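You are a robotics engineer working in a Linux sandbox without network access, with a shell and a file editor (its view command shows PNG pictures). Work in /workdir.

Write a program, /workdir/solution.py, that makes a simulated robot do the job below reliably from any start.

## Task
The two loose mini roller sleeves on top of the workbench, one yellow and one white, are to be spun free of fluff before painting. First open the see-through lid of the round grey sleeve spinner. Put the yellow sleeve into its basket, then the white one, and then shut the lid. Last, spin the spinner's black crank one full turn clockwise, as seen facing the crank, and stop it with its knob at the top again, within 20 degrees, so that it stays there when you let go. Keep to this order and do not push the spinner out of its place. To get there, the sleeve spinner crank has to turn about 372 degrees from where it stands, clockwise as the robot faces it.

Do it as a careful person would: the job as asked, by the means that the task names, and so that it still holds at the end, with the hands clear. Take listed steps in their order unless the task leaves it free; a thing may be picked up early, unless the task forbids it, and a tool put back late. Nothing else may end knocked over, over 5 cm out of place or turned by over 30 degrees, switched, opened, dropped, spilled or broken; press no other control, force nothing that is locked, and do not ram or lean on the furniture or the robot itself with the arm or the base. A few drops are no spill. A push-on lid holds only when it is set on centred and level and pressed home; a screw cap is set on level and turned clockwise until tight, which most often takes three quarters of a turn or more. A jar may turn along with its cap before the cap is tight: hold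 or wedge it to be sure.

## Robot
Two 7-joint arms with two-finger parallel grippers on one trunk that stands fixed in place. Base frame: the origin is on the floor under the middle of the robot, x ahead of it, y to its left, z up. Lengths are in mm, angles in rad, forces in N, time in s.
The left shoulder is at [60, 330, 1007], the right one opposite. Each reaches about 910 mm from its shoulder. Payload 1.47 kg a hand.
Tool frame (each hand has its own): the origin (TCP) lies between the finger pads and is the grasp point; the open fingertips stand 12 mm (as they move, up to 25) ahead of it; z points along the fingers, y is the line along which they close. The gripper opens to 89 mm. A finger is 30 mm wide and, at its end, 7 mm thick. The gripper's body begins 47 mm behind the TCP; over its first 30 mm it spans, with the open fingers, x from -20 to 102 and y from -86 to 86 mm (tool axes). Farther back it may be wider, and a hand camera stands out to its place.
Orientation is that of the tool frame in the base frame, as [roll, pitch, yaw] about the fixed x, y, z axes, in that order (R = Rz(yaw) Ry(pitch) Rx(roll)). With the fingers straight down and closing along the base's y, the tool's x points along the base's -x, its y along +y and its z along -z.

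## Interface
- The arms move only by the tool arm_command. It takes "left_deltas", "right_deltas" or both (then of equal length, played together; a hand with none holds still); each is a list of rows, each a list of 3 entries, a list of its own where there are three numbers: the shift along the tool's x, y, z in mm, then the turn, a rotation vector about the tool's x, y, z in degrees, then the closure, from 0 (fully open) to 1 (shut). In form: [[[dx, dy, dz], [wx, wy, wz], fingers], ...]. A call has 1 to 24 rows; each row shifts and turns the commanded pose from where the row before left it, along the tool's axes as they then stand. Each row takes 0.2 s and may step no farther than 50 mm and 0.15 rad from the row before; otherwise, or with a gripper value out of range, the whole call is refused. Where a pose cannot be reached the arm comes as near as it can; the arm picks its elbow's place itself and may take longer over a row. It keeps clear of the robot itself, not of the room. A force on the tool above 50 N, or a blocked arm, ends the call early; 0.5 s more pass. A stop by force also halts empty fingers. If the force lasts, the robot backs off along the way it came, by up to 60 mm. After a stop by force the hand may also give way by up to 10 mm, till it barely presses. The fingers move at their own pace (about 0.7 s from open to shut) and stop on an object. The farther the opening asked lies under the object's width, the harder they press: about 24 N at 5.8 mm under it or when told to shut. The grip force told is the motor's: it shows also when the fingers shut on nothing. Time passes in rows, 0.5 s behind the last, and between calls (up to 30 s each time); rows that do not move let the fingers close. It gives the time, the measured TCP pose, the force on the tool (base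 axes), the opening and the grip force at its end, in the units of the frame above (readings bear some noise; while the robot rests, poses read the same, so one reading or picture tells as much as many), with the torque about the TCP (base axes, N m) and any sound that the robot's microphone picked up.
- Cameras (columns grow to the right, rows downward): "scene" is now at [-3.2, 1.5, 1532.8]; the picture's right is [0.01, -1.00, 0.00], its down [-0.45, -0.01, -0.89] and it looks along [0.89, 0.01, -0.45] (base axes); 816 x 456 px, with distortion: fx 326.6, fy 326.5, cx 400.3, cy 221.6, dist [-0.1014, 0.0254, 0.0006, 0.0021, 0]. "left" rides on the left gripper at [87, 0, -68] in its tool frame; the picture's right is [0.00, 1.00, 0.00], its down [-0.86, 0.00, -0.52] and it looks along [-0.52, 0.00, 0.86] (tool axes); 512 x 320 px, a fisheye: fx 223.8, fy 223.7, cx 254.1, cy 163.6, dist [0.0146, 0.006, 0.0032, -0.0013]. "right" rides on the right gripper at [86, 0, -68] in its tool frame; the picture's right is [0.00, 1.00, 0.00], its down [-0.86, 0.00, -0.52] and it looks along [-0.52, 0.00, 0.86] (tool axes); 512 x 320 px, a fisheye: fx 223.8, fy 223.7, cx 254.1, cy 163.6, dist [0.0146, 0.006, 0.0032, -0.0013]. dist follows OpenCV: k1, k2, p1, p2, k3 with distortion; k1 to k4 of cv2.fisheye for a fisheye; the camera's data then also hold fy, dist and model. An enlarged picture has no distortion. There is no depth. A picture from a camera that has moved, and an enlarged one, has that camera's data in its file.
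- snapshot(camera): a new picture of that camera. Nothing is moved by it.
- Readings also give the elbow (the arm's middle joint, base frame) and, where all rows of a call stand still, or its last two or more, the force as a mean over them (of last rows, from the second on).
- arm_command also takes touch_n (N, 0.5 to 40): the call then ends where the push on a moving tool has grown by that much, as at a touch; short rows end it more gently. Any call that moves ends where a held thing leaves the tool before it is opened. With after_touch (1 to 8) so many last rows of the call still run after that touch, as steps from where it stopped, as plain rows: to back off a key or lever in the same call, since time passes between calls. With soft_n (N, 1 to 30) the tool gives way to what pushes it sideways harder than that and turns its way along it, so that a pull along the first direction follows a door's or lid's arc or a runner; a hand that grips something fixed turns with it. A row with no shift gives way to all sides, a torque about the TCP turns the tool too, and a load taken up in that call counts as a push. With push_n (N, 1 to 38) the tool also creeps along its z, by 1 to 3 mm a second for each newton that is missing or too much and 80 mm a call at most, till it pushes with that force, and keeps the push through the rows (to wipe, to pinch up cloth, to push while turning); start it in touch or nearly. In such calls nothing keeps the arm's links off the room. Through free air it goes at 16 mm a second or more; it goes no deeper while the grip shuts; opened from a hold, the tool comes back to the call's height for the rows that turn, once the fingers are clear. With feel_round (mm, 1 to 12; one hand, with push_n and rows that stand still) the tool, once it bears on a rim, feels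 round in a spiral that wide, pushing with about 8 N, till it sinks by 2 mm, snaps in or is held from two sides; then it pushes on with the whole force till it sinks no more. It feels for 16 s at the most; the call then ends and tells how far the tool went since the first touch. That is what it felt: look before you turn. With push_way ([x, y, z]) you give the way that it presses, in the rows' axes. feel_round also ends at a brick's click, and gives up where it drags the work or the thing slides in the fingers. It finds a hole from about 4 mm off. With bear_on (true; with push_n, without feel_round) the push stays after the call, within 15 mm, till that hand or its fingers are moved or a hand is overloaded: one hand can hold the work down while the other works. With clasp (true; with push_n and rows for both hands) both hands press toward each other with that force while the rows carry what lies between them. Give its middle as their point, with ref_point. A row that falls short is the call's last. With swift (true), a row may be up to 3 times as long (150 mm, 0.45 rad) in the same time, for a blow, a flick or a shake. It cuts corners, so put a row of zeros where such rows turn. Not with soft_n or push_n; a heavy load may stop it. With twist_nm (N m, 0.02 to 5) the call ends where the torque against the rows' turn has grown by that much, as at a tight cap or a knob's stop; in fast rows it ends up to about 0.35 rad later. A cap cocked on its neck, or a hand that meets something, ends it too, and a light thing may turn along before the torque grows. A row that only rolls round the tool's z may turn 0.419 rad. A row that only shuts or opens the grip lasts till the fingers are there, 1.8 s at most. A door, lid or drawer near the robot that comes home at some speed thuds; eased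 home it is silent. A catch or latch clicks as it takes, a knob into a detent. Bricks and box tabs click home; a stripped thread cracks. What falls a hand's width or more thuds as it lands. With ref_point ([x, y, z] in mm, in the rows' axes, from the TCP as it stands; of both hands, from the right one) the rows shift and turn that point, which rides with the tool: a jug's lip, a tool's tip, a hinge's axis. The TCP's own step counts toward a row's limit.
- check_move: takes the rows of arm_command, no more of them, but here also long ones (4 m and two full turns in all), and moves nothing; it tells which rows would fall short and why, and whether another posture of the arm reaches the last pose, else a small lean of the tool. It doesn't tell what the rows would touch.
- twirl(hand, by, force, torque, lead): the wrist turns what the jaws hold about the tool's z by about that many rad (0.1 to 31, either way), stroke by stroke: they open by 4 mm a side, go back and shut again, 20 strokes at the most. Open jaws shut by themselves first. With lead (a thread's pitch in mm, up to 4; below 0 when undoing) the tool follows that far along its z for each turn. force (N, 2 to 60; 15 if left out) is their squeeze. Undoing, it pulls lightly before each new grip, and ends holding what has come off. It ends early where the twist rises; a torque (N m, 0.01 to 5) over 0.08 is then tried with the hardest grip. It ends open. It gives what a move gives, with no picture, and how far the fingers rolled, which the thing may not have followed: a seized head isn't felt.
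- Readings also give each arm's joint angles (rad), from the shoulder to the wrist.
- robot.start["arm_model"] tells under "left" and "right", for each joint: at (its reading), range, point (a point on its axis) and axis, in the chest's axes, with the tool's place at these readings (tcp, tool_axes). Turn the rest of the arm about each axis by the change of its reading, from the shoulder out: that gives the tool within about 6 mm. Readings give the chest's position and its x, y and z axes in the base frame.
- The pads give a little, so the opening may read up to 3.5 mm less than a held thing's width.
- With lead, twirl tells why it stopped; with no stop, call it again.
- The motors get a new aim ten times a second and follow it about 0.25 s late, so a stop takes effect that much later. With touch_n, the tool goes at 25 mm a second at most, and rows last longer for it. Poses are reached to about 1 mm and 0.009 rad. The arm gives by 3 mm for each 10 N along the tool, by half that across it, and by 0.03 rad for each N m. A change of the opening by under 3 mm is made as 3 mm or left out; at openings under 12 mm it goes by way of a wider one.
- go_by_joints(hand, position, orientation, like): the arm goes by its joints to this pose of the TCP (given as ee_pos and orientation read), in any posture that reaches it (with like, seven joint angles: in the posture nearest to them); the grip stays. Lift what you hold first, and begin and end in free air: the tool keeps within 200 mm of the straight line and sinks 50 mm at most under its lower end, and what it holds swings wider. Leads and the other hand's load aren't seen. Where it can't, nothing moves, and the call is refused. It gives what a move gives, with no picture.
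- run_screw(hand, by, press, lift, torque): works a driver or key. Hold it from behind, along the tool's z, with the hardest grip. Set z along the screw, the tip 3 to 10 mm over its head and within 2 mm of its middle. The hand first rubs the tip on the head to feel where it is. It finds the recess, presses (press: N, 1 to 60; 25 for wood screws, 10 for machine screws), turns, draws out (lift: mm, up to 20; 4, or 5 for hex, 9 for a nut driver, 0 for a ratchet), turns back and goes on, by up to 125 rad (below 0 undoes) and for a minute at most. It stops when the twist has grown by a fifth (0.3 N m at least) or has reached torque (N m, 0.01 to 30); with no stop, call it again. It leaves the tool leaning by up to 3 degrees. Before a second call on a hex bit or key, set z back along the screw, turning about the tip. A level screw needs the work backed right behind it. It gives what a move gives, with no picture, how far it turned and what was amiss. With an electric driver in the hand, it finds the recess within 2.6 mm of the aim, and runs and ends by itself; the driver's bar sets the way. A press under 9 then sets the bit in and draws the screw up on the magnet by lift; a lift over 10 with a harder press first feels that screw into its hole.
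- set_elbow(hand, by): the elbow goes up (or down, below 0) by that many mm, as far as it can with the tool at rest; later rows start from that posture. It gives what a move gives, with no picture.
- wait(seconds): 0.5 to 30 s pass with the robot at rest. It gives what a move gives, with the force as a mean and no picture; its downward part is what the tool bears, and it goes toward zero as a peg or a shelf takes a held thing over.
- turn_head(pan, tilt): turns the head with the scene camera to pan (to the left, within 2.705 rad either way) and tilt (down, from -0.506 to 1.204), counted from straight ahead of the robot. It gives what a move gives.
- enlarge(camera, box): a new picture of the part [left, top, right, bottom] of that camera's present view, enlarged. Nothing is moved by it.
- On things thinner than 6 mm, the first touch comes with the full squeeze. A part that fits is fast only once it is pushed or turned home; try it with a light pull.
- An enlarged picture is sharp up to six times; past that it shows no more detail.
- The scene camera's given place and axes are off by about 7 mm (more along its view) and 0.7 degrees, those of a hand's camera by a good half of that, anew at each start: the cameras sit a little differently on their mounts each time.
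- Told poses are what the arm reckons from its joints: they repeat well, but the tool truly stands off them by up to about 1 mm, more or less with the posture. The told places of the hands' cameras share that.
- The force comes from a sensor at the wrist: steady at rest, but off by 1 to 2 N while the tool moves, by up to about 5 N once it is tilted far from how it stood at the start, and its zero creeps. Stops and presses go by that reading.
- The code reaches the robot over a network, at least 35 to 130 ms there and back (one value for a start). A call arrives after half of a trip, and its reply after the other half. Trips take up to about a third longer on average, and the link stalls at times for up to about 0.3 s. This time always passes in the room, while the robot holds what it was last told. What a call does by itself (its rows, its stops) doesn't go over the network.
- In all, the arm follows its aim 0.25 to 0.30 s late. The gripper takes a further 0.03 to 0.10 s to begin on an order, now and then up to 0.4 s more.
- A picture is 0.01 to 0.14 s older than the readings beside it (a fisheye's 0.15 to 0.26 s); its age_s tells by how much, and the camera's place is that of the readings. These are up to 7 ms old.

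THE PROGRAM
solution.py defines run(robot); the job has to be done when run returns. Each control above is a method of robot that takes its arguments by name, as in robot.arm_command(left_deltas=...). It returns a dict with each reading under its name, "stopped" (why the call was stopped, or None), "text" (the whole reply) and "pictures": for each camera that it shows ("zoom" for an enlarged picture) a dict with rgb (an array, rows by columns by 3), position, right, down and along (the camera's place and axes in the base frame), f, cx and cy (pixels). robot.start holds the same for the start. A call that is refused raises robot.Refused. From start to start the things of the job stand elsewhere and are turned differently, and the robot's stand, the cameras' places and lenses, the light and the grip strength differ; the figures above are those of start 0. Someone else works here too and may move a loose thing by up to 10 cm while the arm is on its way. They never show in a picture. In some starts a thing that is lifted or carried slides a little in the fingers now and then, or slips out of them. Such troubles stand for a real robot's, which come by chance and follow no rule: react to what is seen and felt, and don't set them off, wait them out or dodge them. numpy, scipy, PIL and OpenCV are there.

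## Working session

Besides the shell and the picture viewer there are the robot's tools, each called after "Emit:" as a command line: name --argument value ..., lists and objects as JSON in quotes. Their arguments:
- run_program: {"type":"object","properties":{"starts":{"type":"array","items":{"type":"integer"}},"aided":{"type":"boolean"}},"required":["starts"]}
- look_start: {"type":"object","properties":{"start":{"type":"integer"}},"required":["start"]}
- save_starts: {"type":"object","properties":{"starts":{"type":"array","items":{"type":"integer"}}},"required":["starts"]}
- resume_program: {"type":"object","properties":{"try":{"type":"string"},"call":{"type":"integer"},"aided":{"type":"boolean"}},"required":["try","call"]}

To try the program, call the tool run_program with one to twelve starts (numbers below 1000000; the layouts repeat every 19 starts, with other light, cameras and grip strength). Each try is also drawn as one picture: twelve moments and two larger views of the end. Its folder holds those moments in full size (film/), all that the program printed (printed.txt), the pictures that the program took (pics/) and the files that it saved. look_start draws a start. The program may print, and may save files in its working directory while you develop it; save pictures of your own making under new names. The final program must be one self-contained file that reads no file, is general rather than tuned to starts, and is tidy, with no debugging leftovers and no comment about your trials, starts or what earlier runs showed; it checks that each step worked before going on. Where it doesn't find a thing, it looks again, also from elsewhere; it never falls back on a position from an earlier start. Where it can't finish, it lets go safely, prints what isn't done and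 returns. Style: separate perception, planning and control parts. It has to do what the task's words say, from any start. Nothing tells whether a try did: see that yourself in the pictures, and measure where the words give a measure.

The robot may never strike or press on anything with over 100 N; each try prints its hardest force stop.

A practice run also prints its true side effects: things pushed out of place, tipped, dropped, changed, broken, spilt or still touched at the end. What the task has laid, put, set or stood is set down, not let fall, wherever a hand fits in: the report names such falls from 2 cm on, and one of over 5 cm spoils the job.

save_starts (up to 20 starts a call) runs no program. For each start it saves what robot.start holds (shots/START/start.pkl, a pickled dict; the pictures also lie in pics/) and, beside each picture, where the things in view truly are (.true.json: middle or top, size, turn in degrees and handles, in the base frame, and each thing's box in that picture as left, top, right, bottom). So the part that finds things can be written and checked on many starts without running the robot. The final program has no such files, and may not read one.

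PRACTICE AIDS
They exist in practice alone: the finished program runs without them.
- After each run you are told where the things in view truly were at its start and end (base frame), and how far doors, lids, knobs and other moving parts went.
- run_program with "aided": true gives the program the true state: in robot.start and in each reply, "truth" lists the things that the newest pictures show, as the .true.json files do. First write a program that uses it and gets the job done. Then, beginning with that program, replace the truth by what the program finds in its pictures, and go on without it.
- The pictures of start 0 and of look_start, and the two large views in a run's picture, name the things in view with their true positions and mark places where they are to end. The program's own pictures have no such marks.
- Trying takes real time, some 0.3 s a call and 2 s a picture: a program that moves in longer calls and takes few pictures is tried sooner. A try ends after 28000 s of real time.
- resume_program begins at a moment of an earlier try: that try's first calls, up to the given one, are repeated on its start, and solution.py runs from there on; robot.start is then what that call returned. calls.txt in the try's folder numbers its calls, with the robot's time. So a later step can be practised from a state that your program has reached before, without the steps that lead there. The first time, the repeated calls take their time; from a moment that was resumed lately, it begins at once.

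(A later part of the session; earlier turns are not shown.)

```bash
cd /workdir && cat src/30_plan.py
```

```text
# ======================================================================================================
# Planning: room to move in
# ======================================================================================================

def build_hand_balls():
    """Balls that cover a hand: x, y, z, radius, and the share by which each follows its finger."""
    balls = []
    for side in (-1, 1):
        finger = [(x, 3.5, -3.5, 3.5) for x in (-11.5, 0, 11.5)]
        finger += [(x, 5.5, z, 5.5) for x in (-10, 0, 10) for z in (-15, -26, -37)]
        finger += [(x, y, z, 9) for x in (-5, 5) for y, z in ((12, -47), (24, -58))]
        balls += [(x, side * y, z, r, side, 1) for x, y, z, r in finger]
        balls += [(0, side * 43, -72, 9, side * 0.75, 1), (0, side * 52, -72, 9, side * 0.2, 0)]
    body = [(x, y, -55, 8) for x in (-14, 14) for y in (-38, -19, 0, 19, 38)]
    body += [(x, y, -70, 14) for x in (-10, 10) for y in (-34, -11, 11, 34)]
    body += [(0, y, -95, 28) for y in (-20, 0, 20)] + [(0, y, -125, 34) for y in (-10, 10)]
    body += [(0, 0, z, 40) for z in (-160, -200, -240, -280)] + [(0, 42, -162, 10)]
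    body += [(-50, y, z, 8) for y in (-10, 10) for z in (-87, -100, -113)]
    body += [(89, 0, -82, 21), (65, 0, -102, 9), (45, 0, -116, 9)]
    return np.array(balls + [(*ball, 0, 0) for ball in body], float)


HAND_BALLS = build_hand_balls()


def hand_balls(opening):
    """Centres, in the tool frame, of the hand's balls at one opening or at several."""
    opening = np.asarray(opening, float)[..., None]
    x, y, z, _, sideways, forward = HAND_BALLS.T
    return np.stack([x + 0 * opening, y + sideways * opening / 2, z + forward * fingertip_reach(opening)], -1)


def sleeve_balls(sleeve):
    """Centres and radii of balls that cover a sleeve."""
    across = axes_from(sleeve.axis, X if abs(sleeve.axis[0]) < 0.9 else Y)
    rim = level(np.arange(8) * pi / 4) @ across.T * (SLEEVE_RADIUS - 3)
    rims = np.concatenate([rim + sleeve.axis * end * (SLEEVE_HALF - 3) for end in (-1, 1)])
    core = np.linspace(-32, 32, 6)[:, None] * sleeve.axis
    return sleeve.centre + np.concatenate([rims, core]), np.r_[[3.5] * len(rims), [SLEEVE_RADIUS] * len(core)]


def slab_distance(*excesses):
    """Distance to a body, from how far a point lies beyond each of its pairs of faces."""
    return np.sqrt(sum(np.maximum(e, 0) ** 2 for e in excesses)) + np.minimum(np.maximum.reduce(excesses), 0)


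def box_distance(points, low, high):
    return slab_distance(*np.moveaxis(np.maximum(low - points, points - high), -1, 0))


def rod_distance(points, centre, axis, radius, half):
    offset = points - centre
    along = offset @ axis
    across = np.sqrt(np.maximum(np.einsum("...k,...k", offset, offset) - along ** 2, 0))
    return slab_distance(across - radius, np.abs(along) - half)


@dataclass(frozen=True)
class Room:
    """What a hand has to keep clear of. The part that it works on is left out."""
    spinner: Spinner
    sleeves: tuple = ()
    with_lid: bool = True
    with_knob: bool = True
    headroom: float = 0.0

    def distance(self, points):
        own = self.spinner.to_own(points)
        radius, height = np.hypot(own[..., 0], own[..., 1]), own[..., 2]
        outside = radius - BAND_RADIUS - 1
        gaps = [height, slab_distance(height - self.headroom, BASE_LOW[0] - 100 - own[..., 0]),
                box_distance(own, BASE_LOW, BASE_HIGH),
                box_distance(own, HINGE_LOW, HINGE_HIGH), slab_distance(outside, height - BASKET_FLOOR),
                rod_distance(own, CRANK_AXIS + X * (KNOB_ROOT + 10), X, CRANK_RADIUS + 10, 10)]
        for inside, top in ((DRUM_INSIDE, DRUM_TOP), (BASKET_INSIDE, BASKET_TOP), (RIB_INSIDE, RIB_TOP)):
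            gaps.append(slab_distance(np.maximum(inside - radius, outside), height - top))
        if self.with_lid:
            shut = swing_with_lid(own, -self.spinner.lid)
            gaps += [rod_distance(shut, Z * (LID_TOP - 4), Z, LID_RADIUS, 4), box_distance(shut, TAB_LOW, TAB_HIGH)]
        if self.with_knob:
            middle = knob_place(self.spinner.crank, (KNOB_ROOT + KNOB_END) / 2)
            gaps.append(rod_distance(own, middle, X, KNOB_RADIUS, (KNOB_ROOT - KNOB_END) / 2))
        gaps += [rod_distance(points, s.centre, s.axis, SLEEVE_RADIUS, SLEEVE_HALF) for s in self.sleeves]
        return np.minimum.reduce(gaps)

    def gap(self, places, axes, centres, radii):
        """Least distance of balls that ride on the tool, for each pose of the tool."""
        points = places[..., None, :] + centres @ np.swapaxes(axes, -1, -2)
        return (self.distance(points) - radii).min(-1)

    def hand_gap(self, path):
        places, axes, openings = (np.array(part) for part in zip(*path))
        return self.gap(places, axes, hand_balls(openings), HAND_BALLS[:, 3]).min()

    def load_gap(self, path, load):
        """Least distance of a held sleeve, which is given in the tool frame."""
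        places, axes, _ = (np.array(part) for part in zip(*path))
        return self.gap(places, axes, *sleeve_balls(load)).min()


# ======================================================================================================
# Planning: postures of an arm
# ======================================================================================================

LONGEST_STRETCH = 641.0
WRIST_BEHIND_TCP, WRIST_OFFSET = 247.0, 76.0
NECK_RADIUS, NECK_TOP, HOUSING_OFFSET, HOUSING_RADIUS = 70.0, 1620.0, 65.0, 76.0
OWN_SHOULDER_RADIUS, OTHER_SHOULDER_RADIUS = 58.0, 76.0
COARSE_HAND = np.array([[0, 0, -20, 55], [0, 0, -90, 55], [0, 0, -170, 45], [0, 0, -260, 45], [89, 0, -82, 25],
                        [-45, 0, -100, 20]])
PARKED = np.array([0.35, -1.0, -0.55, 1.45, -0.5, 2.4, -1.2])  # out to the side, clear of the scene camera's view


class Chain:
    """An arm's kinematics, for many sets of joint angles at once."""

    def __init__(self, start, side):
        model = start["arm_model"][side]
        self.chest, chest_axes = np.array(start["chest position"], float), np.array(start["chest axes"], float)
        self.home = np.array(model["at"], float)
        self.low, self.high = np.array(model["range"], float).T
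        self.points = np.array(model["point"]) @ chest_axes + self.chest
        self.pivots = unit(np.array(model["axis"]) @ chest_axes)
        self.tcp = np.array(model["tcp"]) @ chest_axes + self.chest
        tool = np.array(model["tool_axes"]) @ chest_axes
        self.tool = axes_from(tool[2], tool[0])
        self.crosses = np.cross(np.eye(3), self.pivots[:, None])
        self.shoulder = self.points[1]
        self.ball_links, self.ball_points, self.ball_radii = self.build_balls()

    def build_balls(self):
        """Balls that cover the links; the elbow's comes first and the wrist's second."""
        shoulder, upper, elbow, wrist = self.points[1:5]
        forearm = self.pivots[4] * (self.pivots[4] @ (elbow - wrist))
        balls = [(2, elbow, 95), (4, wrist, 55), (2, (shoulder + upper) / 2, 75), (2, upper, 75)]
        balls += [(3, wrist + share * forearm, 62) for share in (0.4, 0.6, 0.8, 1.0)]
        balls += [(4, wrist + share * forearm + side * self.pivots[5], 48)
                  for share in (0, 0.2) for side in (-45, 45)]
        return (np.array(part) for part in zip(*balls))

    def links(self, joints):
        """Rotation and shift of each link from where it lies at the home posture."""
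        angles = np.reshape(joints, (-1, 7)) - self.home
        rotation, shift, rotations, shifts = np.eye(3), 0.0, [], []
        for angle, cross, point in zip(angles.T[..., None, None], self.crosses, self.points):
            turned = rotation @ (np.eye(3) + np.sin(angle) * cross + (1 - np.cos(angle)) * (cross @ cross))
            shift, rotation = shift + (rotation - turned) @ point, turned
            rotations.append(rotation)
            shifts.append(shift)
        return np.stack(rotations, 1), np.stack(shifts, 1)

    def pose(self, joints):
        rotations, shifts = self.links(joints)
        return rotations[:, 6] @ self.tcp + shifts[:, 6], rotations[:, 6] @ self.tool

    def balls(self, joints):
        rotations, shifts = self.links(joints)
        return np.einsum("nkab,kb->nka", rotations[:, self.ball_links], self.ball_points) + shifts[:, self.ball_links]

    def pose_and_jacobian(self, joints):
        """The Jacobian comes transposed, with shifts in units of 300 mm."""
        rotations, shifts = self.links(joints)
        place = rotations[:, 6] @ self.tcp + shifts[:, 6]
        pivots = np.einsum("njab,jb->nja", rotations, self.pivots)
        points = np.einsum("njab,jb->nja", rotations, self.points) + shifts
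        jacobian = np.concatenate([np.cross(pivots, place[:, None] - points) / 300, pivots], 2)
        return place, rotations[:, 6] @ self.tool, jacobian

    def solve(self, places, axes, joints, steps, shy=0.0):
        """Joint angles near the given ones that reach the poses, and which do. Shy ones leave their limits."""
        middle, half = (self.low + self.high) / 2, (self.high - self.low) / 2
        for step in range(steps + 1):
            place, tool, jacobian = self.pose_and_jacobian(joints)
            error = np.concatenate([(places - place) / 300,
                                    Rotation.from_matrix(axes @ np.swapaxes(tool, 1, 2)).as_rotvec()], 1)
            if step == steps:
                return joints, np.linalg.norm(error, axis=1) < 0.004
            drift = -shy * (step < steps - 5) * ((joints - middle) / half) ** 5
            wanted = error - np.einsum("nja,nj->na", jacobian, drift)
            damped = np.swapaxes(jacobian, 1, 2) @ jacobian + 5e-4 * np.eye(6)
            change = drift + (jacobian @ np.linalg.solve(damped, wanted[..., None]))[..., 0]
            change /= np.maximum(1, np.abs(change).max(1, keepdims=True) / 0.5)
            joints = np.clip(joints + change, self.low, self.high)

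    def stretch(self, path):
        """The least length from shoulder to wrist that the farthest waypoint calls for."""
        places, axes, _ = (np.array(part) for part in zip(*path))
        offset = places - WRIST_BEHIND_TCP * axes[:, :, 2] - self.shoulder
        along = np.einsum("nk,nk->n", offset, axes[:, :, 2])
        across = np.sqrt(np.maximum((offset ** 2).sum(1) - along ** 2, 0))
        return np.hypot(along, across - WRIST_OFFSET).max()

    def housing(self, joints):
        """Where the motor that stands out of the shoulder is."""
        return self.shoulder + self.links(joints)[0][:, 0] @ self.pivots[1] * HOUSING_OFFSET * self.pivots[0, 2]


SAFE_GAP, HEADROOM, HINDMOST = 35.0, 130.0, -70.0
STRAYS = np.concatenate([level(np.arange(count) * 2 * pi / count) * radius - Z * 50
                         for count, radius in ((1, 0), (7, 50), (13, 95), (19, 140))])
Plan = namedtuple("Plan", "cost side path joints detail")
Option = namedtuple("Option", "cost path detail", defaults=(None,))


class Planner:
    """Chooses an arm and a posture for a path of the tool, and finds a way there. The other arm is parked."""

    def __init__(self, start):
        self.chains = {side: Chain(start, side) for side in SIDES}
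        self.random = np.random.default_rng(0)

    def body_gap(self, side, joints):
        """Least distance of an arm's forearm and hand from the rest of the robot."""
        chain, other = self.chains[side], self.chains[SIDES[1 - SIDES.index(side)]]
        place, axes = chain.pose(joints)
        outer = chain.ball_links >= 3
        hand = place[:, None] + COARSE_HAND[:, :3] @ np.swapaxes(axes, 1, 2)
        points = np.concatenate([chain.balls(joints)[:, outer], hand], 1)
        radii = np.r_[chain.ball_radii[outer], COARSE_HAND[:, 3]]
        gaps = [rod_distance(points, shoulder * [1, 1, 0], Z, radius, shoulder[2] + 70) for shoulder, radius
                in ((chain.shoulder, OWN_SHOULDER_RADIUS), (other.shoulder, OTHER_SHOULDER_RADIUS))]
        gaps.append(rod_distance(points, chain.chest * [1, 1, 0], Z, NECK_RADIUS, NECK_TOP))
        balls = [*zip(other.balls(PARKED)[0], other.ball_radii), (other.housing(PARKED), HOUSING_RADIUS),
                 (chain.housing(joints)[:, None], HOUSING_RADIUS)]
        gaps += [np.linalg.norm(points - centre, axis=-1) - radius for centre, radius in balls]
        return (np.minimum.reduce(gaps) - radii).min(1)

    def posture_cost(self, side, joints, room):
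        """Grows near joint limits, obstacles and singular postures and with a low elbow; infinite where unfit."""
        chain = self.chains[side]
        balls = chain.balls(joints)
        margin = np.minimum(joints - chain.low, chain.high - joints).min(1)
        gap = np.minimum((room.distance(balls) - chain.ball_radii).min(1), self.body_gap(side, joints))
        stretch = np.linalg.norm(balls[:, 1] - chain.shoulder, axis=1)
        elbow = balls[:, 0, 2] - chain.shoulder[2]
        agility = np.linalg.svd(chain.pose_and_jacobian(joints)[2], compute_uv=False)[:, -1]
        cost = (3 * np.maximum(0.45 - margin, 0) + np.maximum(50 - gap, 0) / 50 + np.maximum(130 - elbow, 0) / 150
                + np.maximum(stretch - 615, 0) / 40 + 4 * np.maximum(0.2 - agility, 0))
        return np.where((margin > 0.1) & (gap > 5) & (stretch < LONGEST_STRETCH + 2), cost, np.inf)

    def choose(self, side, options, room, now, keep_posture=False, batch=16, batches=5):
        """The cheapest plan among options with paths of equal length, or None."""
        chain = self.chains[side]
        options = sorted((o for o in options if chain.stretch(o.path) < LONGEST_STRETCH), key=lambda o: o.cost)
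        best = None
        for first in range(0, min(len(options), batch * batches), batch):
            if best and best.cost < options[first].cost + 0.6:
                break
            plan = self.choose_among(side, options[first:first + batch], room, now, keep_posture)
            if plan and (best is None or plan.cost < best.cost):
                best = plan
        return best

    def choose_among(self, side, options, room, now, keep_posture):
        chain = self.chains[side]
        seeds = 1 if keep_posture else 40
        owner = np.repeat(np.arange(len(options)), seeds)
        places = np.array([[w.place for w in o.path] for o in options])
        axes = np.array([[w.axes for w in o.path] for o in options])
        joints = self.random.uniform([0, -1.2, -1.2, 0.8, -2.6, -1.2, -2.8], [0, 0.8, 1.2, 2.4, 2.6, 2.2, 2.8],
                                     (len(owner), 7))
        bearing = np.array([heading_of(p - chain.shoulder) for p in places[:, 0]])
        joints[:, 0] = bearing[owner] * chain.pivots[0, 2] + self.random.normal(0, 0.7, len(owner))
        joints[::seeds] = now
        joints, reached = chain.solve(places[owner, 0], axes[owner, 0], joints, 45, 0 if keep_posture else 0.2)
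        tracks, worst = joints[:, None], np.zeros(len(owner))
        for index in range(places.shape[1]):
            if index:
                joints, reached = chain.solve(places[owner, index], axes[owner, index], tracks[:, -1], 8)
< truncated lines 270-304 >
...              for heading, rise in product(np.arange(12) * pi / 6, (0.2, 0.6, 1.1))])
        joints = np.tile(joints, (len(ways), 1))
        first_gap = self.free_gap(side, joints[:1], room, opening, load)[0]
        best = (np.inf, joints[0])
        for distance in range(0, 450, 20):
            joints, fit = chain.solve(place + ways * distance, axes, joints, 6)
            fit &= self.free_gap(side, joints, room, opening, load) > min(first_gap - 6 + distance / 12, SAFE_GAP)
            if not fit.any():
                break
            ways, joints = ways[fit], joints[fit]
            cost = (distance / 250 + np.minimum(self.posture_cost(side, joints, room), 10) / 3
                    + np.maximum(SAFE_GAP + 10 - self.leeway(side, joints, room, opening, load), 0) / 12)
            best = min(best, (cost.min(), joints[cost.argmin()]), key=lambda pair: pair[0])
        return best[1]

    def route(self, side, now, goal, room, opening, load):
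        """Postures with leeway to pass on straight lines in joint space, ending with the goal."""
        chain, ends = self.chains[side], np.array([now, goal])
        need_at_ends = self.leeway(side, ends, room, opening, load) - 8

        def advance(a, b):
            """The last free posture on the line from a to b, and whether that is b."""
            line = np.linspace(a, b, int(np.abs(b - a).max() / 0.05) + 3)
            need = np.minimum(need_at_ends + 45 * np.abs(line[:, None] - ends).max(2), SAFE_GAP).min(1)
            free = self.leeway(side, line, room, opening, load) >= need
            return (b, True) if free.all() else (line[int(0.7 * np.argmin(free))], False)

        def grow(tree, target):
            branch = min(tree, key=lambda way: np.linalg.norm(way[-1] - target))
            end, arrived = advance(branch[-1], target)
            tree.append(branch + [end])
            return arrived

        def straighten(way):
            for index in range(len(way) - 1, 1, -1):
                if advance(way[0], way[index])[1]:
                    return [way[index], *straighten(way[index:])]
            return way[1:2] and [way[1], *straighten(way[1:])]

        if advance(now, goal)[1]:
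            return [goal]
        trees, ways = ([[now]], [[goal]]), []
        for index in range(1500):
            growing, other = trees[index % 2], trees[1 - index % 2]
            spread = self.random.uniform(0.1, 0.4 + min(index / 500, 0.6))
            target = now + self.random.uniform() * (goal - now) + self.random.normal(0, spread, 7)
            grow(growing, np.clip(target, chain.low + 0.2, chain.high - 0.2))
            if grow(other, growing[-1][-1]):
                ways.append(straighten(trees[0][-1] + trees[1][-1][-2::-1]))
                if len(ways) > 5:
                    break
        if not ways:
            raise Trouble(f"no free way was found for the {side} arm")
        return min(ways, key=lambda way: np.linalg.norm(np.diff([now, *way], axis=0), axis=1).sum())


# ======================================================================================================
# Planning: paths of the tool
# ======================================================================================================

def at_fingertips(tips, axes, opening):
    """The waypoint that puts the middle between the fingertips at a point."""
    return Waypoint(tips - axes[:, 2] * fingertip_reach(opening), axes, opening)


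def backed_off(waypoint, distance, opening=None):
    return Waypoint(waypoint.place - waypoint.axes[:, 2] * distance, waypoint.axes, opening or waypoint.opening)


def between(a, b, share):
    return Waypoint(a.place + share * (b.place - a.place), a.axes @ turn(turn_between(a.axes, b.axes), share),
                    a.opening + share * (b.opening - a.opening))


def look_options(room, target, distance, heading, elevation, roll=0.0):
    """Poses from which a hand camera sees a target above its fingers, as nearly as can be from the given angles."""
    options = []
    for offsets in np.radians(list(product(range(-60, 61, 15), (-15, 0, 15, 30), (-20, 0, 20)))):
        toward, down, rolled = np.array([heading, elevation, roll]) + offsets
        along = level(toward) * cos(down) - Z * sin(down)
        axes = axes_from(along, level(toward) * sin(down) + Z * cos(down)) @ turn(Z, rolled) @ turn(Y, CAMERA_PITCH)
        path = [Waypoint(target - along * distance - axes @ CAMERA_PLACE, axes, FULL_OPENING)]
        if room.hand_gap(path) > 45:
            options.append(Option(1.5 * np.linalg.norm(offsets), path))
    return options


TAB_FORK, TAB_CLEAR = 20.0, 46.0


def lid_waypoint(spinner, slant, lid, opening=TAB_FORK):
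    """The tab lies loosely between the pads; the fingers point along the hinge, slanted toward the drum."""
    axes = axes_from([cos(slant), -sin(slant), 0], Y + X * sin(slant))
    tips = np.array([6 * cos(slant), BAND_RADIUS + 6 + FINGER_HALF_WIDTH * cos(slant), HINGE[2]])
    return at_fingertips(spinner.to_base(swing_with_lid(tips, lid)), spinner.axes @ turn(X, lid) @ axes, opening)


def lid_path(spinner, slants, goal):
    """Stand-off, the arc from the lid's angle to the goal, and a stand-off again; slants are at shut and open."""
    arc = [lid_waypoint(spinner, np.interp(lid, [0, LID_OPEN], slants), lid)
           for lid in np.linspace(spinner.lid, goal, 11)]
    return [backed_off(arc[0], 75, TAB_CLEAR), *arc, backed_off(arc[-1], 75, TAB_CLEAR)]


def lid_options(room, goal):
    options = []
    for slants in np.radians(list(product((0, 8, 20, 35, 50, 65), (0, 8, 20, 35)))):
        path = lid_path(room.spinner, slants, goal)
        if replace(room, with_lid=False).hand_gap(path) > 2:
            options.append(Option(0.6 * np.abs(slants - radians(8)).sum(), path, slants))
    return options


KNOB_PLAY, KNOB_CLEAR, KNOB_INSERTION = 3.0, 22.0, 32.0
KNOB_SKIN = np.array([[x, KNOB_RADIUS * cos(a), KNOB_RADIUS * sin(a)]
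                      for x in np.arange(KNOB_END, KNOB_ROOT, 1.5) for a in np.arange(24) * pi / 12])
Fork = namedtuple("Fork", "dip swerve sway lag")


def crank_waypoint(spinner, fork, crank, play=KNOB_PLAY):
    """The knob lies loosely between the pads.

    The knob is fixed to the crank, so it would roll out of a firm grip. The hand rolls along with the crank
    instead, within the fork's lag, so that a pad always faces the knob's way; near the bench it stays level.
    """
    from_bottom = crank - pi
    roll = from_bottom - fork.lag * np.tanh(from_bottom / fork.lag)
    along = level(fork.swerve - fork.sway * sin(crank)) * cos(fork.dip) - Z * sin(fork.dip)
    axes = axes_from(along, Z) @ turn(Z, roll)
    tips = knob_place(crank, KNOB_END + KNOB_INSERTION)
    skin = (KNOB_SKIN + knob_place(crank, 0) - tips) @ axes
    for depth in range(0, -20, -1):
        held = skin[skin[:, 2] < depth, :2]
        low, high = held.min(0), held.max(0)
        middle, opening = np.r_[(low + high) / 2, depth], high[1] - low[1] + 2 * play
        foremost = tips[0] + axes[0] @ middle + np.abs(axes[0, :2]) @ [FINGER_HALF_WIDTH, opening / 2 + 7]
        if foremost < KNOB_ROOT - 3:
            break
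    tips = tips + axes @ middle
    lowest = tips[2] - FINGER_HALF_WIDTH * abs(axes[2, 0]) - (opening / 2 + 7) * abs(axes[2, 1])
    if lowest < 6:
        tips = tips + axes[:, 0] * (6 - lowest) / axes[2, 0]
    return at_fingertips(spinner.to_base(tips), spinner.axes @ axes, opening)


def crank_at(spinner, waypoint, near):
    """The angle of a crank whose knob lies between the fingertips."""
    tips = waypoint.place + waypoint.axes[:, 2] * (fingertip_reach(waypoint.opening) - KNOB_INSERTION / 2)
    _, left, up = spinner.to_own(tips) - CRANK_AXIS
    return near + wrap(np.arctan2(-left, up) - near)


def crank_path(spinner, fork, begin, end):
    """Stand-off, a stroke of the crank, and a stand-off again."""
    count = ceil(abs(end - begin) / radians(19)) + 1
    arc = [crank_waypoint(spinner, fork, crank) for crank in np.linspace(begin, end, max(count, 2))]
    first, last = (backed_off(w, 85, w.opening + KNOB_CLEAR) for w in (arc[0], arc[-1]))
    return [first, *arc, last]


def knob_overlap(spinner, waypoint, way):
    """How far the finger that pushes the knob along a way, given in the spinner's frame, lies along the knob."""
    across = spinner.axes.T @ waypoint.axes[:, 1]
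    tips = spinner.to_own(waypoint.place + waypoint.axes[:, 2] * fingertip_reach(waypoint.opening))
    return tips[0] - np.sign(across @ way) * across[0] * waypoint.opening / 2 - KNOB_END


def crank_options(room, begin, end):
    options = []
    for angles in product((26, 34, 42), (0, -12, 12, -24, 24, -34, 34, -42, 42, -50, 50), (0, 12, 20), (30, 42)):
        fork = Fork(*np.radians(angles))
        path = crank_path(room.spinner, fork, begin, end)
        overlap = np.inf
        for waypoint, crank in zip(path[1:-1], np.linspace(begin, end, len(path) - 2)):
            way = np.sign(end - begin) * np.array([0, -cos(crank), -sin(crank)])
            if way[2] > -0.4:
                overlap = min(overlap, knob_overlap(room.spinner, waypoint, way))
            else:
                overlap = min(overlap, knob_overlap(room.spinner, waypoint, -way) + 8)
        if overlap > 0 and replace(room, with_knob=False).hand_gap(path) > 3:
            options.append(Option((max(24 - overlap, 0) / 14) ** 2 + fork.lag + fork.sway - radians(30), path, fork))
    return options


SLEEVE_WIDTH, SLEEVE_CLEAR, SLEEVE_RELEASE = 2 * SLEEVE_RADIUS, 70.0, 47.0
GRIP_DEPTH, GRIP_PAST_AXIS = 30.0, 6.0
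GRIP_TILTS = np.radians([10, 20, 25, 30, 35, 40, 45, 55, 65, 75])


def held_sleeve(tilt):
    """A sleeve in the tool frame, held at one end and at an angle to the fingers; its axis points to that end."""
    axis, ahead = X * sin(tilt) - Z * cos(tilt), X * cos(tilt) + Z * sin(tilt)
    tips = Z * fingertip_reach(SLEEVE_WIDTH)
    return Sleeve(tips - ahead * GRIP_PAST_AXIS - axis * (SLEEVE_HALF - GRIP_DEPTH), axis)


def holding(load, centre, axis, ahead, opening=SLEEVE_WIDTH):
    """The waypoint that gives a held sleeve a centre and an axis, with the hand's camera to the side ahead."""
    axes = axes_from(axis, ahead) @ axes_from(load.axis, X + Z * 0.5).T
    return Waypoint(centre - axes @ load.centre, axes, opening)


def pick_path(sleeve, tilt, ahead, opening):
    """Stand-off, the grasp, and the lift."""
    grasp = holding(held_sleeve(tilt), sleeve.centre, sleeve.axis, ahead, opening)
    lifted = Waypoint(grasp.place + Z * 60 - unit(grasp.axes[:, 2] * [1, 1, 0]) * 25, grasp.axes, SLEEVE_WIDTH)
    return [backed_off(grasp, 95), backed_off(grasp, 45), grasp, lifted]


def pick_options(room, sleeve, shoulder, tilts):
    """Ways to take a sleeve that is not among the room's; tilts maps each angle of grip to its cost."""
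    bearing = heading_of(sleeve.centre - shoulder)
    if sleeve.upright:
        stances = [(sleeve, level(bearing + s), 0.5 * abs(s)) for s in np.radians(np.arange(-90, 91, 15))]
    else:
        stances = [(replace(sleeve, axis=end * sleeve.axis), Z, 0.0) for end in (-1, 1)]
    options = []
    for (stance, ahead, cost), (tilt, tilt_cost), opening in product(stances, tilts.items(), (SLEEVE_CLEAR, 54.0)):
        path = pick_path(stance, tilt, ahead, opening)
        gap = min(room.hand_gap(path), room.load_gap(path[-1:], held_sleeve(tilt)))
        if gap > 3:
            cost_of_gap = max(25 - gap, 0) / 20 + (SLEEVE_CLEAR - opening) / 50
            options.append(Option(cost + tilt_cost + cost_of_gap, path, (tilt, ahead, opening, stance)))
    return options


Drop = namedtuple("Drop", "foot heading lean swing short rise")
HOVER = 28.0


def place_path(load, drop):
    """High over the spot, down to a hover, standing on the spot, and away with open fingers.

    The sleeve comes swung foot first and short of its spot where the arm would not reach otherwise.
    """
    ahead = level(drop.heading)

    def standing(foot, lean, opening=SLEEVE_WIDTH):
        axis = Z * cos(lean) - ahead * sin(lean)
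        centre = foot + axis * SLEEVE_HALF + Z * SLEEVE_RADIUS * abs(sin(lean))
        return holding(load, centre, axis, ahead, opening)

    over = standing(drop.foot + Z * drop.rise - ahead * drop.short, drop.lean + drop.swing)
    hover, down = standing(drop.foot + Z * HOVER, drop.lean), standing(drop.foot, drop.lean, SLEEVE_RELEASE)
    return [over, *(between(over, hover, share) for share in (0.25, 0.5, 0.75)), hover, down,
            backed_off(down, 40), backed_off(down, 120)]


def basket_options(room, load, chain, leave_room, count=500):
    """Ways to stand a held sleeve in the basket; the first one goes to the far side to leave room."""
    random = np.random.default_rng(0)
    bearing = heading_of(room.spinner.origin - chain.shoulder)
    options = []
    for _ in range(count):
        forward = random.uniform(20, 36) if leave_room else random.uniform(-36, 36)
        sideways = random.normal(0, 5 if leave_room else 12)
        foot = room.spinner.origin + level(bearing) * forward + level(bearing + pi / 2) * sideways + Z * BASKET_FLOOR
        swerve = random.normal(0, 0.2)
        lean = random.choice([0, 0, radians(random.uniform(-9, 9))])
        drop = Drop(foot, bearing + swerve, lean, radians(random.choice([0, 0, 10, 20, 30])), random.uniform(0, 45),
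                    DRUM_TOP - BASKET_FLOOR + 35)
        if any(s.upright and np.linalg.norm((s.centre - foot)[:2]) < SLEEVE_WIDTH + 5 for s in room.sleeves):
            continue
        path = place_path(load, drop)
        stretch = chain.stretch(path)
        if stretch > LONGEST_STRETCH:
            continue
        gap = min(room.hand_gap(path), room.load_gap(path[:5], load))
        if gap > 4:
            cost = (max(16 - gap, 0) / 6 + 4 * abs(lean) + 0.4 * drop.swing + 0.3 * abs(swerve)
                    + max(stretch - 615, 0) / 80 + leave_room * max(30 - forward, 0) / 15)
            options.append(Option(cost, path, drop))
    return options


def relay_spots(spinner, shoulders):
    """Spots beside the spinner for setting a sleeve down to take it anew, handiest first."""
    spots = spinner.to_base([(x, y, 0) for x in range(-140, 61, 20) for y in range(220, 421, 20)])
    reach = np.linalg.norm(spots[:, None, :2] - shoulders[:, :2], axis=2)
    awkward = np.abs(reach.min(1) - 480) + 0.5 * np.maximum(reach.max(1) - 680, 0)
    return spots[np.argsort(awkward)]


def bench_options(room, load, chain, spots):
    """Ways to stand a held sleeve on one of the spots, the earlier the better."""
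    options = []
    for (rank, foot), swerve in product(enumerate(spots[:30]), np.radians([0, -20, 20, -40, 40])):
        drop = Drop(foot, heading_of(foot - chain.shoulder) + swerve, 0.0, 0.0, 0.0, 80.0)
        path = place_path(load, drop)
        if min(room.hand_gap(path), room.load_gap(path[:5], load)) > 20:
            options.append(Option(0.03 * rank + 0.5 * abs(swerve), path, drop))
    return options
```

```bash
cd /workdir && cat src/40_control.py src/50_job.py
```

```text
# ======================================================================================================
# Control
# ======================================================================================================

MOST_ROWS = 24
LONGEST_LEG = np.array([0.55, 0.55, 0.65, 0.65, 0.8, 0.8, 1.1])


class Arm:
    """Moves one arm and its fingers. Every move starts from the measured pose."""

    def __init__(self, robot, side, chain):
        self.robot, self.side, self.chain = robot, side, chain
        self.read(robot.start)
        self.opening = self.width

    def read(self, reply):
        self.place = np.array(reply[f"{self.side}_ee_pos"], float)
        self.axes = Rotation.from_euler("xyz", reply[f"{self.side}_orientation"]).as_matrix()
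        self.joints = np.array(reply[f"{self.side}_joint angles"], float)
        self.width = reply[f"{self.side}_grip_width"]
        self.stopped = reply["stopped"]

    @property
    def pose(self):
        return Waypoint(self.place, self.axes, self.width)

    def rest(self):
        self.read(self.robot.wait(seconds=0.5))

    def rows(self, path, step, swing, opening):
        """Rows through the waypoints, with their openings unless one is given for all."""
        points = [Waypoint(self.place, self.axes, self.opening)]
        for waypoint in path:
            last = points[-1]
            count = ceil(max(np.linalg.norm(waypoint.place - last.place) / step,
                             np.linalg.norm(turn_between(last.axes, waypoint.axes)) / swing, 1))
            points += [between(last, waypoint, (index + 1) / count) for index in range(count)]
        return [[(a.axes.T @ (b.place - a.place)).tolist(), np.degrees(turn_between(a.axes, b.axes)).tolist(),
                 float(np.clip(1 - (b.opening if opening is None else opening) / FULL_OPENING, 0, 1))]
                for a, b in zip(points, points[1:])]

    def can_follow(self, path):
        rows = self.rows(path, np.inf, np.inf, self.opening)
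        return "every row is in reach" in self.robot.check_move(**{f"{self.side}_deltas": rows})["text"]

    def follow(self, path, step=25.0, swing=0.1, opening=None, touch=None):
        """Runs through the waypoints, and tells whether it got to the last one."""
        rows = self.rows(path, step, swing, opening)
        guard = {"touch_n": touch} if touch else {}
        for first in range(0, len(rows), MOST_ROWS):
            self.read(self.robot.arm_command(**{f"{self.side}_deltas": rows[first:first + MOST_ROWS]}, **guard))
            if self.stopped:
                self.opening = self.width if opening is None else opening
                return False
        self.opening = path[-1].opening if opening is None else opening
        return (np.linalg.norm(path[-1].place - self.place) < 5
                and np.linalg.norm(turn_between(self.axes, path[-1].axes)) < 0.05)

    def grip(self, opening):
        """Drives the fingers to an opening, and tells the one at which they stand."""
        self.follow([self.pose] * 2, opening=opening)
        return self.width

    def back_off(self, distance):
        self.follow([backed_off(self.pose, distance)], opening=self.opening)

    def glide(self, postures):
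        """Takes the tool along straight lines through its poses at the postures."""
        poses = zip(*self.chain.pose(postures))
        self.follow([Waypoint(*pose, self.opening) for pose in poses], 30, 0.12, self.opening)
        self.check_unhindered()

    def travel(self, postures):
        """Goes through the postures by the joints, in short legs, and tells whether the arm kept to them."""
        for goal in postures:
            count = ceil((np.abs(goal - self.joints) / LONGEST_LEG).max() + 1e-6)
            for joints in np.linspace(self.joints, goal, count + 1)[1:]:
                self.go_to_posture(joints)
                if np.abs(self.joints - joints).max() > 0.7:
                    return False
        return True

    def go_to_posture(self, joints):
        place, axes = (part[0] for part in self.chain.pose(joints))
        try:
            self.read(self.robot.go_by_joints(hand=self.side, position=place.tolist(), like=joints.tolist(),
                                              orientation=Rotation.from_matrix(axes).as_euler("xyz").tolist()))
            self.check_unhindered()
        except self.robot.Refused:
            self.glide(np.linspace(self.joints, joints, 5)[1:])

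    def check_unhindered(self):
        if self.stopped:
            raise Trouble(f"the {self.side} arm was stopped on its way: {self.stopped}")
# ======================================================================================================
# The job
# ======================================================================================================

TRIES = 5
SURVEY_ANGLES = np.radians([(-35, 55, -45), (35, 55, 45), (0, 35, 0)])
SQUEEZED_SLEEVE = 10.0
FULL_TURN, CRANK_TOLERANCE = 2 * pi, radians(6)


class Job:
    def __init__(self, robot):
        self.planner = Planner(robot.start)
        self.arms = {side: Arm(robot, side, self.planner.chains[side]) for side in SIDES}
        self.eyes = Eyes(robot)
        self.spinner = None
        self.sleeves = {}
        self.load = None
        self.tried = Counter()

    def steps(self):
        return [("finding the spinner", self.survey),
                ("opening the lid", lambda: self.swing_lid(LID_OPEN)),
                ("putting the yellow sleeve in", lambda: self.put_in("yellow")),
                ("putting the white sleeve in", lambda: self.put_in("white")),
                ("shutting the lid", lambda: self.swing_lid(0.0)),
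                ("turning the crank", self.turn_crank)]

    # ---- getting about

    def room(self, without=None):
        return Room(self.spinner, tuple(sleeve for colour, sleeve in self.sleeves.items() if colour != without))

    def best_plan(self, options_for, room):
        """The cheapest plan of either arm, or None; options_for gives the options of an arm's chain."""
        plans = [self.planner.choose(side, options_for(arm.chain), room, arm.joints) for side, arm in self.arms.items()]
        return min(filter(None, plans), key=lambda plan: plan.cost, default=None)

    def fresh_plan(self, options, room, purpose):
        """Like best_plan, but an option that has been tried for this purpose before costs more."""
        options = [o._replace(cost=o.cost + self.tried[purpose, tuple(o.detail)]) for o in options]
        plan = self.best_plan(lambda chain: options, room)
        if plan:
            self.tried[purpose, tuple(plan.detail)] += 1
        return plan

    def move(self, arm, goal):
        """Withdraws along a straight line, crosses over by the joints, and comes in along a straight line."""
        if np.abs(goal - arm.joints).max() < 0.2:
            return
        setting = (self.room(), arm.width, self.load)
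        way_out, way_in = (self.planner.lobby(arm.side, joints, *setting) for joints in (arm.joints, goal))
        if np.abs(way_out - arm.joints).max() > 0.01:
            arm.glide(way_out)
        if not any(arm.travel(self.planner.route(arm.side, arm.joints, way_in, *setting)) for _ in range(TRIES)):
            raise Trouble(f"the {arm.side} arm does not keep to its way")
        if np.abs(way_in - goal).max() > 0.01:
            arm.glide(goal)

    def park(self, sides=SIDES):
        for side in sides:
            self.move(self.arms[side], PARKED)

    def go_to_start(self, plan):
        """Takes the plan's arm to the plan's first waypoint."""
        arm = self.arms[plan.side]
        self.park([side for side in SIDES if side != plan.side])
        self.move(arm, plan.joints[0])
        arm.follow(plan.path[:1], opening=0.0 if self.load else plan.path[0].opening)
        return arm

    # ---- looking

    def survey(self):
        """Finds the spinner, then sees it from several sides, which also shows how the cameras sit."""
        for arm in self.arms.values():
            arm.travel([PARKED])
        self.spinner, view = self.eyes.find_spinner()
        self.note_sleeves()
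        views = [view]
        for side, (heading, elevation, roll) in product(SIDES, SURVEY_ANGLES):
            room, middle = self.room(), self.spinner.origin + Z * 110
            options = look_options(room, middle, 400, self.spinner.yaw + heading, elevation, roll)
            plan = self.planner.choose(side, options, room, self.arms[side].joints)
            if plan:
                arm = self.go_to_start(plan)
                views.append(self.eyes.hand_view(arm, middle, 230))
        self.spinner = self.eyes.calibrate(views, self.spinner)

    def note_sleeves(self):
        self.sleeves.update(self.eyes.find_sleeves(self.spinner))

    def overlook(self):
        """Clears the view and takes stock with the scene camera."""
        self.park()
        self.spinner = self.eyes.track_from_head(self.spinner)
        self.note_sleeves()

    def spinner_as_planned(self, arm):
        """Looks at the spinner with a hand camera, and tells whether it is about where it was."""
        before = self.spinner
        self.spinner = self.eyes.track_from_hand(arm, before)
        return (np.linalg.norm(self.spinner.origin - before.origin) < 10 and abs(self.spinner.yaw - before.yaw) < 0.06
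                and abs(self.spinner.crank - before.crank) < 0.25 and abs(self.spinner.lid - before.lid) < 0.1)

    # ---- the lid

    def swing_lid(self, goal):
        for _ in range(TRIES):
            self.overlook()
            if abs(self.spinner.lid - goal) < (radians(9) if goal else radians(1.5)):
                return
            room = self.room()
            for end in (goal, (goal + self.spinner.lid) / 2):
                plan = self.fresh_plan(lid_options(room, end), replace(room, with_lid=False), ("lid", goal))
                if plan:
                    self.carry_lid(plan, end)
                    break
            else:
                raise Trouble("the lid is out of reach")
        raise Trouble("the lid does not stay where it is put")

    def carry_lid(self, plan, end):
        arm = self.go_to_start(plan)
        if not self.spinner_as_planned(arm):
            return
        stand_off, first, *arc, away = lid_path(self.spinner, plan.detail, end)
        if not arm.can_follow([stand_off, first, *arc]):
            return
        if arm.follow([stand_off, first], opening=TAB_CLEAR, touch=8):
            arm.grip(TAB_FORK)
            if arm.follow(arc, step=15, swing=0.06):
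                self.spinner = replace(self.spinner, lid=end)
                if end == 0:
                    arm.follow([lid_waypoint(self.spinner, plan.detail[0], radians(-2.5))], step=2, touch=5)
                    arm.follow(arc[-1:])
        arm.grip(TAB_CLEAR)
        arm.back_off(75)

    # ---- the sleeves

    def in_basket(self, colour):
        return colour in self.sleeves and np.hypot(*self.spinner.to_own(self.sleeves[colour].centre)[:2]) < DRUM_INSIDE

    def put_in(self, colour):
        for _ in range(2 * TRIES):
            self.overlook()
            if self.in_basket(colour):
                return
            plan, direct = self.plan_pick(colour)
            arm = self.go_to_start(plan)
            if self.pick(arm, colour, plan):
                self.set_down(arm, colour, direct)
        raise Trouble(f"the {colour} sleeve could not be brought into the basket")

    def plan_basket(self, side, load, colour, count=500):
        room, arm = self.room(without=colour), self.arms[side]
        options = basket_options(room, load, arm.chain, colour == COLOURS[0], count)
        return self.planner.choose(side, options, room, arm.joints)

    def plan_pick(self, colour):
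        """A plan for taking a sleeve, and whether that grip will do for the basket."""
        room, sleeve = self.room(without=colour), self.sleeves[colour]
        costs = {}
        for side, arm in self.arms.items():
            plans = {tilt: self.plan_basket(side, held_sleeve(tilt), colour, 200) for tilt in GRIP_TILTS[:7]}
            costs[arm.chain] = {tilt: plan.cost for tilt, plan in plans.items() if plan}
        plan = self.best_plan(lambda chain: pick_options(room, sleeve, chain.shoulder, costs[chain]), room)
        if plan:
            return plan, True
        any_tilt = {tilt: abs(tilt - radians(35)) for tilt in GRIP_TILTS}
        plan = self.best_plan(lambda chain: pick_options(room, sleeve, chain.shoulder, any_tilt), room)
        if plan is None:
            raise Trouble(f"the {colour} sleeve is out of reach")
        return plan, False

    def pick(self, arm, colour, plan):
        """Closes in on a sleeve with a look at each stop, and tells whether it is held and lifted."""
        tilt, ahead, opening, sleeve = plan.detail
        for stop in (1, 2):
            seen = self.eyes.sleeve_from_hand(arm, colour, sleeve, self.spinner)
            if seen is None or np.linalg.norm(seen.centre - sleeve.centre) > 12:
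                arm.follow(plan.path[:1])
                return False
            sleeve = seen
            path = pick_path(sleeve, tilt, ahead, opening)
            if not arm.follow(path[stop:stop + 1], step=15):
                arm.back_off(70)
                return False
        if arm.grip(0.0) < SQUEEZED_SLEEVE:
            arm.grip(opening)
            arm.back_off(95)
            return False
        del self.sleeves[colour]
        self.load = held_sleeve(tilt)
        arm.follow(path[3:], step=15, opening=0.0)
        return self.still_held(arm, colour)

    def still_held(self, arm, colour):
        """Sees how the sleeve lies in the fingers now; opens them if it is gone."""
        arm.rest()
        held = arm.width > SQUEEZED_SLEEVE
        self.load = self.eyes.load_in_hand(arm, colour, self.load) if held else None
        if not held:
            arm.grip(SLEEVE_RELEASE)
        return held

    def plan_bench(self, side, load):
        room, arm = self.room(), self.arms[side]
        shoulders = np.array([chain.shoulder for chain in self.planner.chains.values()])
        spots = self.eyes.bare_spots(relay_spots(self.spinner, shoulders))
        return self.planner.choose(side, bench_options(room, load, arm.chain, spots), room, arm.joints)

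    def set_down(self, arm, colour, into_basket):
        """Stands the held sleeve in the basket, or on the bench where it has to be taken anew."""
        plan = (into_basket and self.plan_basket(arm.side, self.load, colour)) or self.plan_bench(arm.side, self.load)
        if plan is None:
            raise Trouble(f"there is no way to set the {colour} sleeve down")
        drop = plan.detail
        self.go_to_start(plan)
        if not self.still_held(arm, colour):
            return
        self.spinner_as_planned(arm)
        arm.follow(place_path(self.load, drop)[:5], step=15, opening=0.0, touch=6)
        if self.still_held(arm, colour):
            down = place_path(self.load, drop)[5]
            arm.follow([down._replace(place=down.place - Z * 12)], step=2, opening=0.0, touch=3)
            arm.grip(SLEEVE_RELEASE)
            self.sleeves[colour], self.load = Sleeve(drop.foot + Z * SLEEVE_HALF, Z), None
        arm.follow([backed_off(arm.pose, 40), backed_off(arm.pose, 120)], step=15, opening=SLEEVE_RELEASE)
        self.eyes.hand_view(arm, drop.foot + Z * SLEEVE_HALF, 120)

    # ---- the crank

    def turn_crank(self):
        """Turns the crank in two strokes. It rests only at the bottom and at the top, so it is let go only there."""
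        for _ in range(2 * TRIES):
            self.overlook()
            begin = self.spinner.crank
            if abs(FULL_TURN - begin) < CRANK_TOLERANCE:
                return
            end = min(pi * np.floor(begin / pi + 1.3), FULL_TURN)
            whole_turns = FULL_TURN * np.floor((begin + end) / 2 / FULL_TURN)
            room = self.room()
            plan = self.fresh_plan(crank_options(room, begin - whole_turns, end - whole_turns), room, ("crank", end))
            if plan is None:
                raise Trouble("the crank is out of reach")
            self.stroke(plan, end, whole_turns)
        raise Trouble("the crank does not stay at the top")

    def stroke(self, plan, end, whole_turns):
        arm = self.go_to_start(plan)
        if not self.spinner_as_planned(arm):
            return
        stand_off, first, *arc, away = crank_path(self.spinner, plan.detail, self.spinner.crank - whole_turns,
                                                  end - whole_turns)
        if not arm.can_follow([stand_off, first, *arc]):
            return
        if arm.follow([stand_off, first], opening=stand_off.opening, touch=8):
            arm.grip(first.opening)
            arm.follow(arc[:-1], step=6, swing=0.12, touch=14) and arm.follow(arc[-1:], step=2, touch=14)
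            arm.rest()
            self.spinner = replace(self.spinner, crank=crank_at(self.spinner, arm.pose, (self.spinner.crank + end) / 2))
        arm.grip(arm.opening + KNOB_CLEAR)
        arm.back_off(85)
        self.spinner_as_planned(arm)

    def let_go(self):
        pass


def run(robot):
    job = Job(robot)
    steps = job.steps()
    for index, (_, step) in enumerate(steps):
        try:
            step()
        except (Trouble, robot.Refused) as trouble:
            print(f"Not done: {', '.join(name for name, _ in steps[index:])}. Reason: {trouble}.")
            job.let_go()
            return
    print("Done: both sleeves are in the spinner, its lid is shut and its crank has gone round once.")
```

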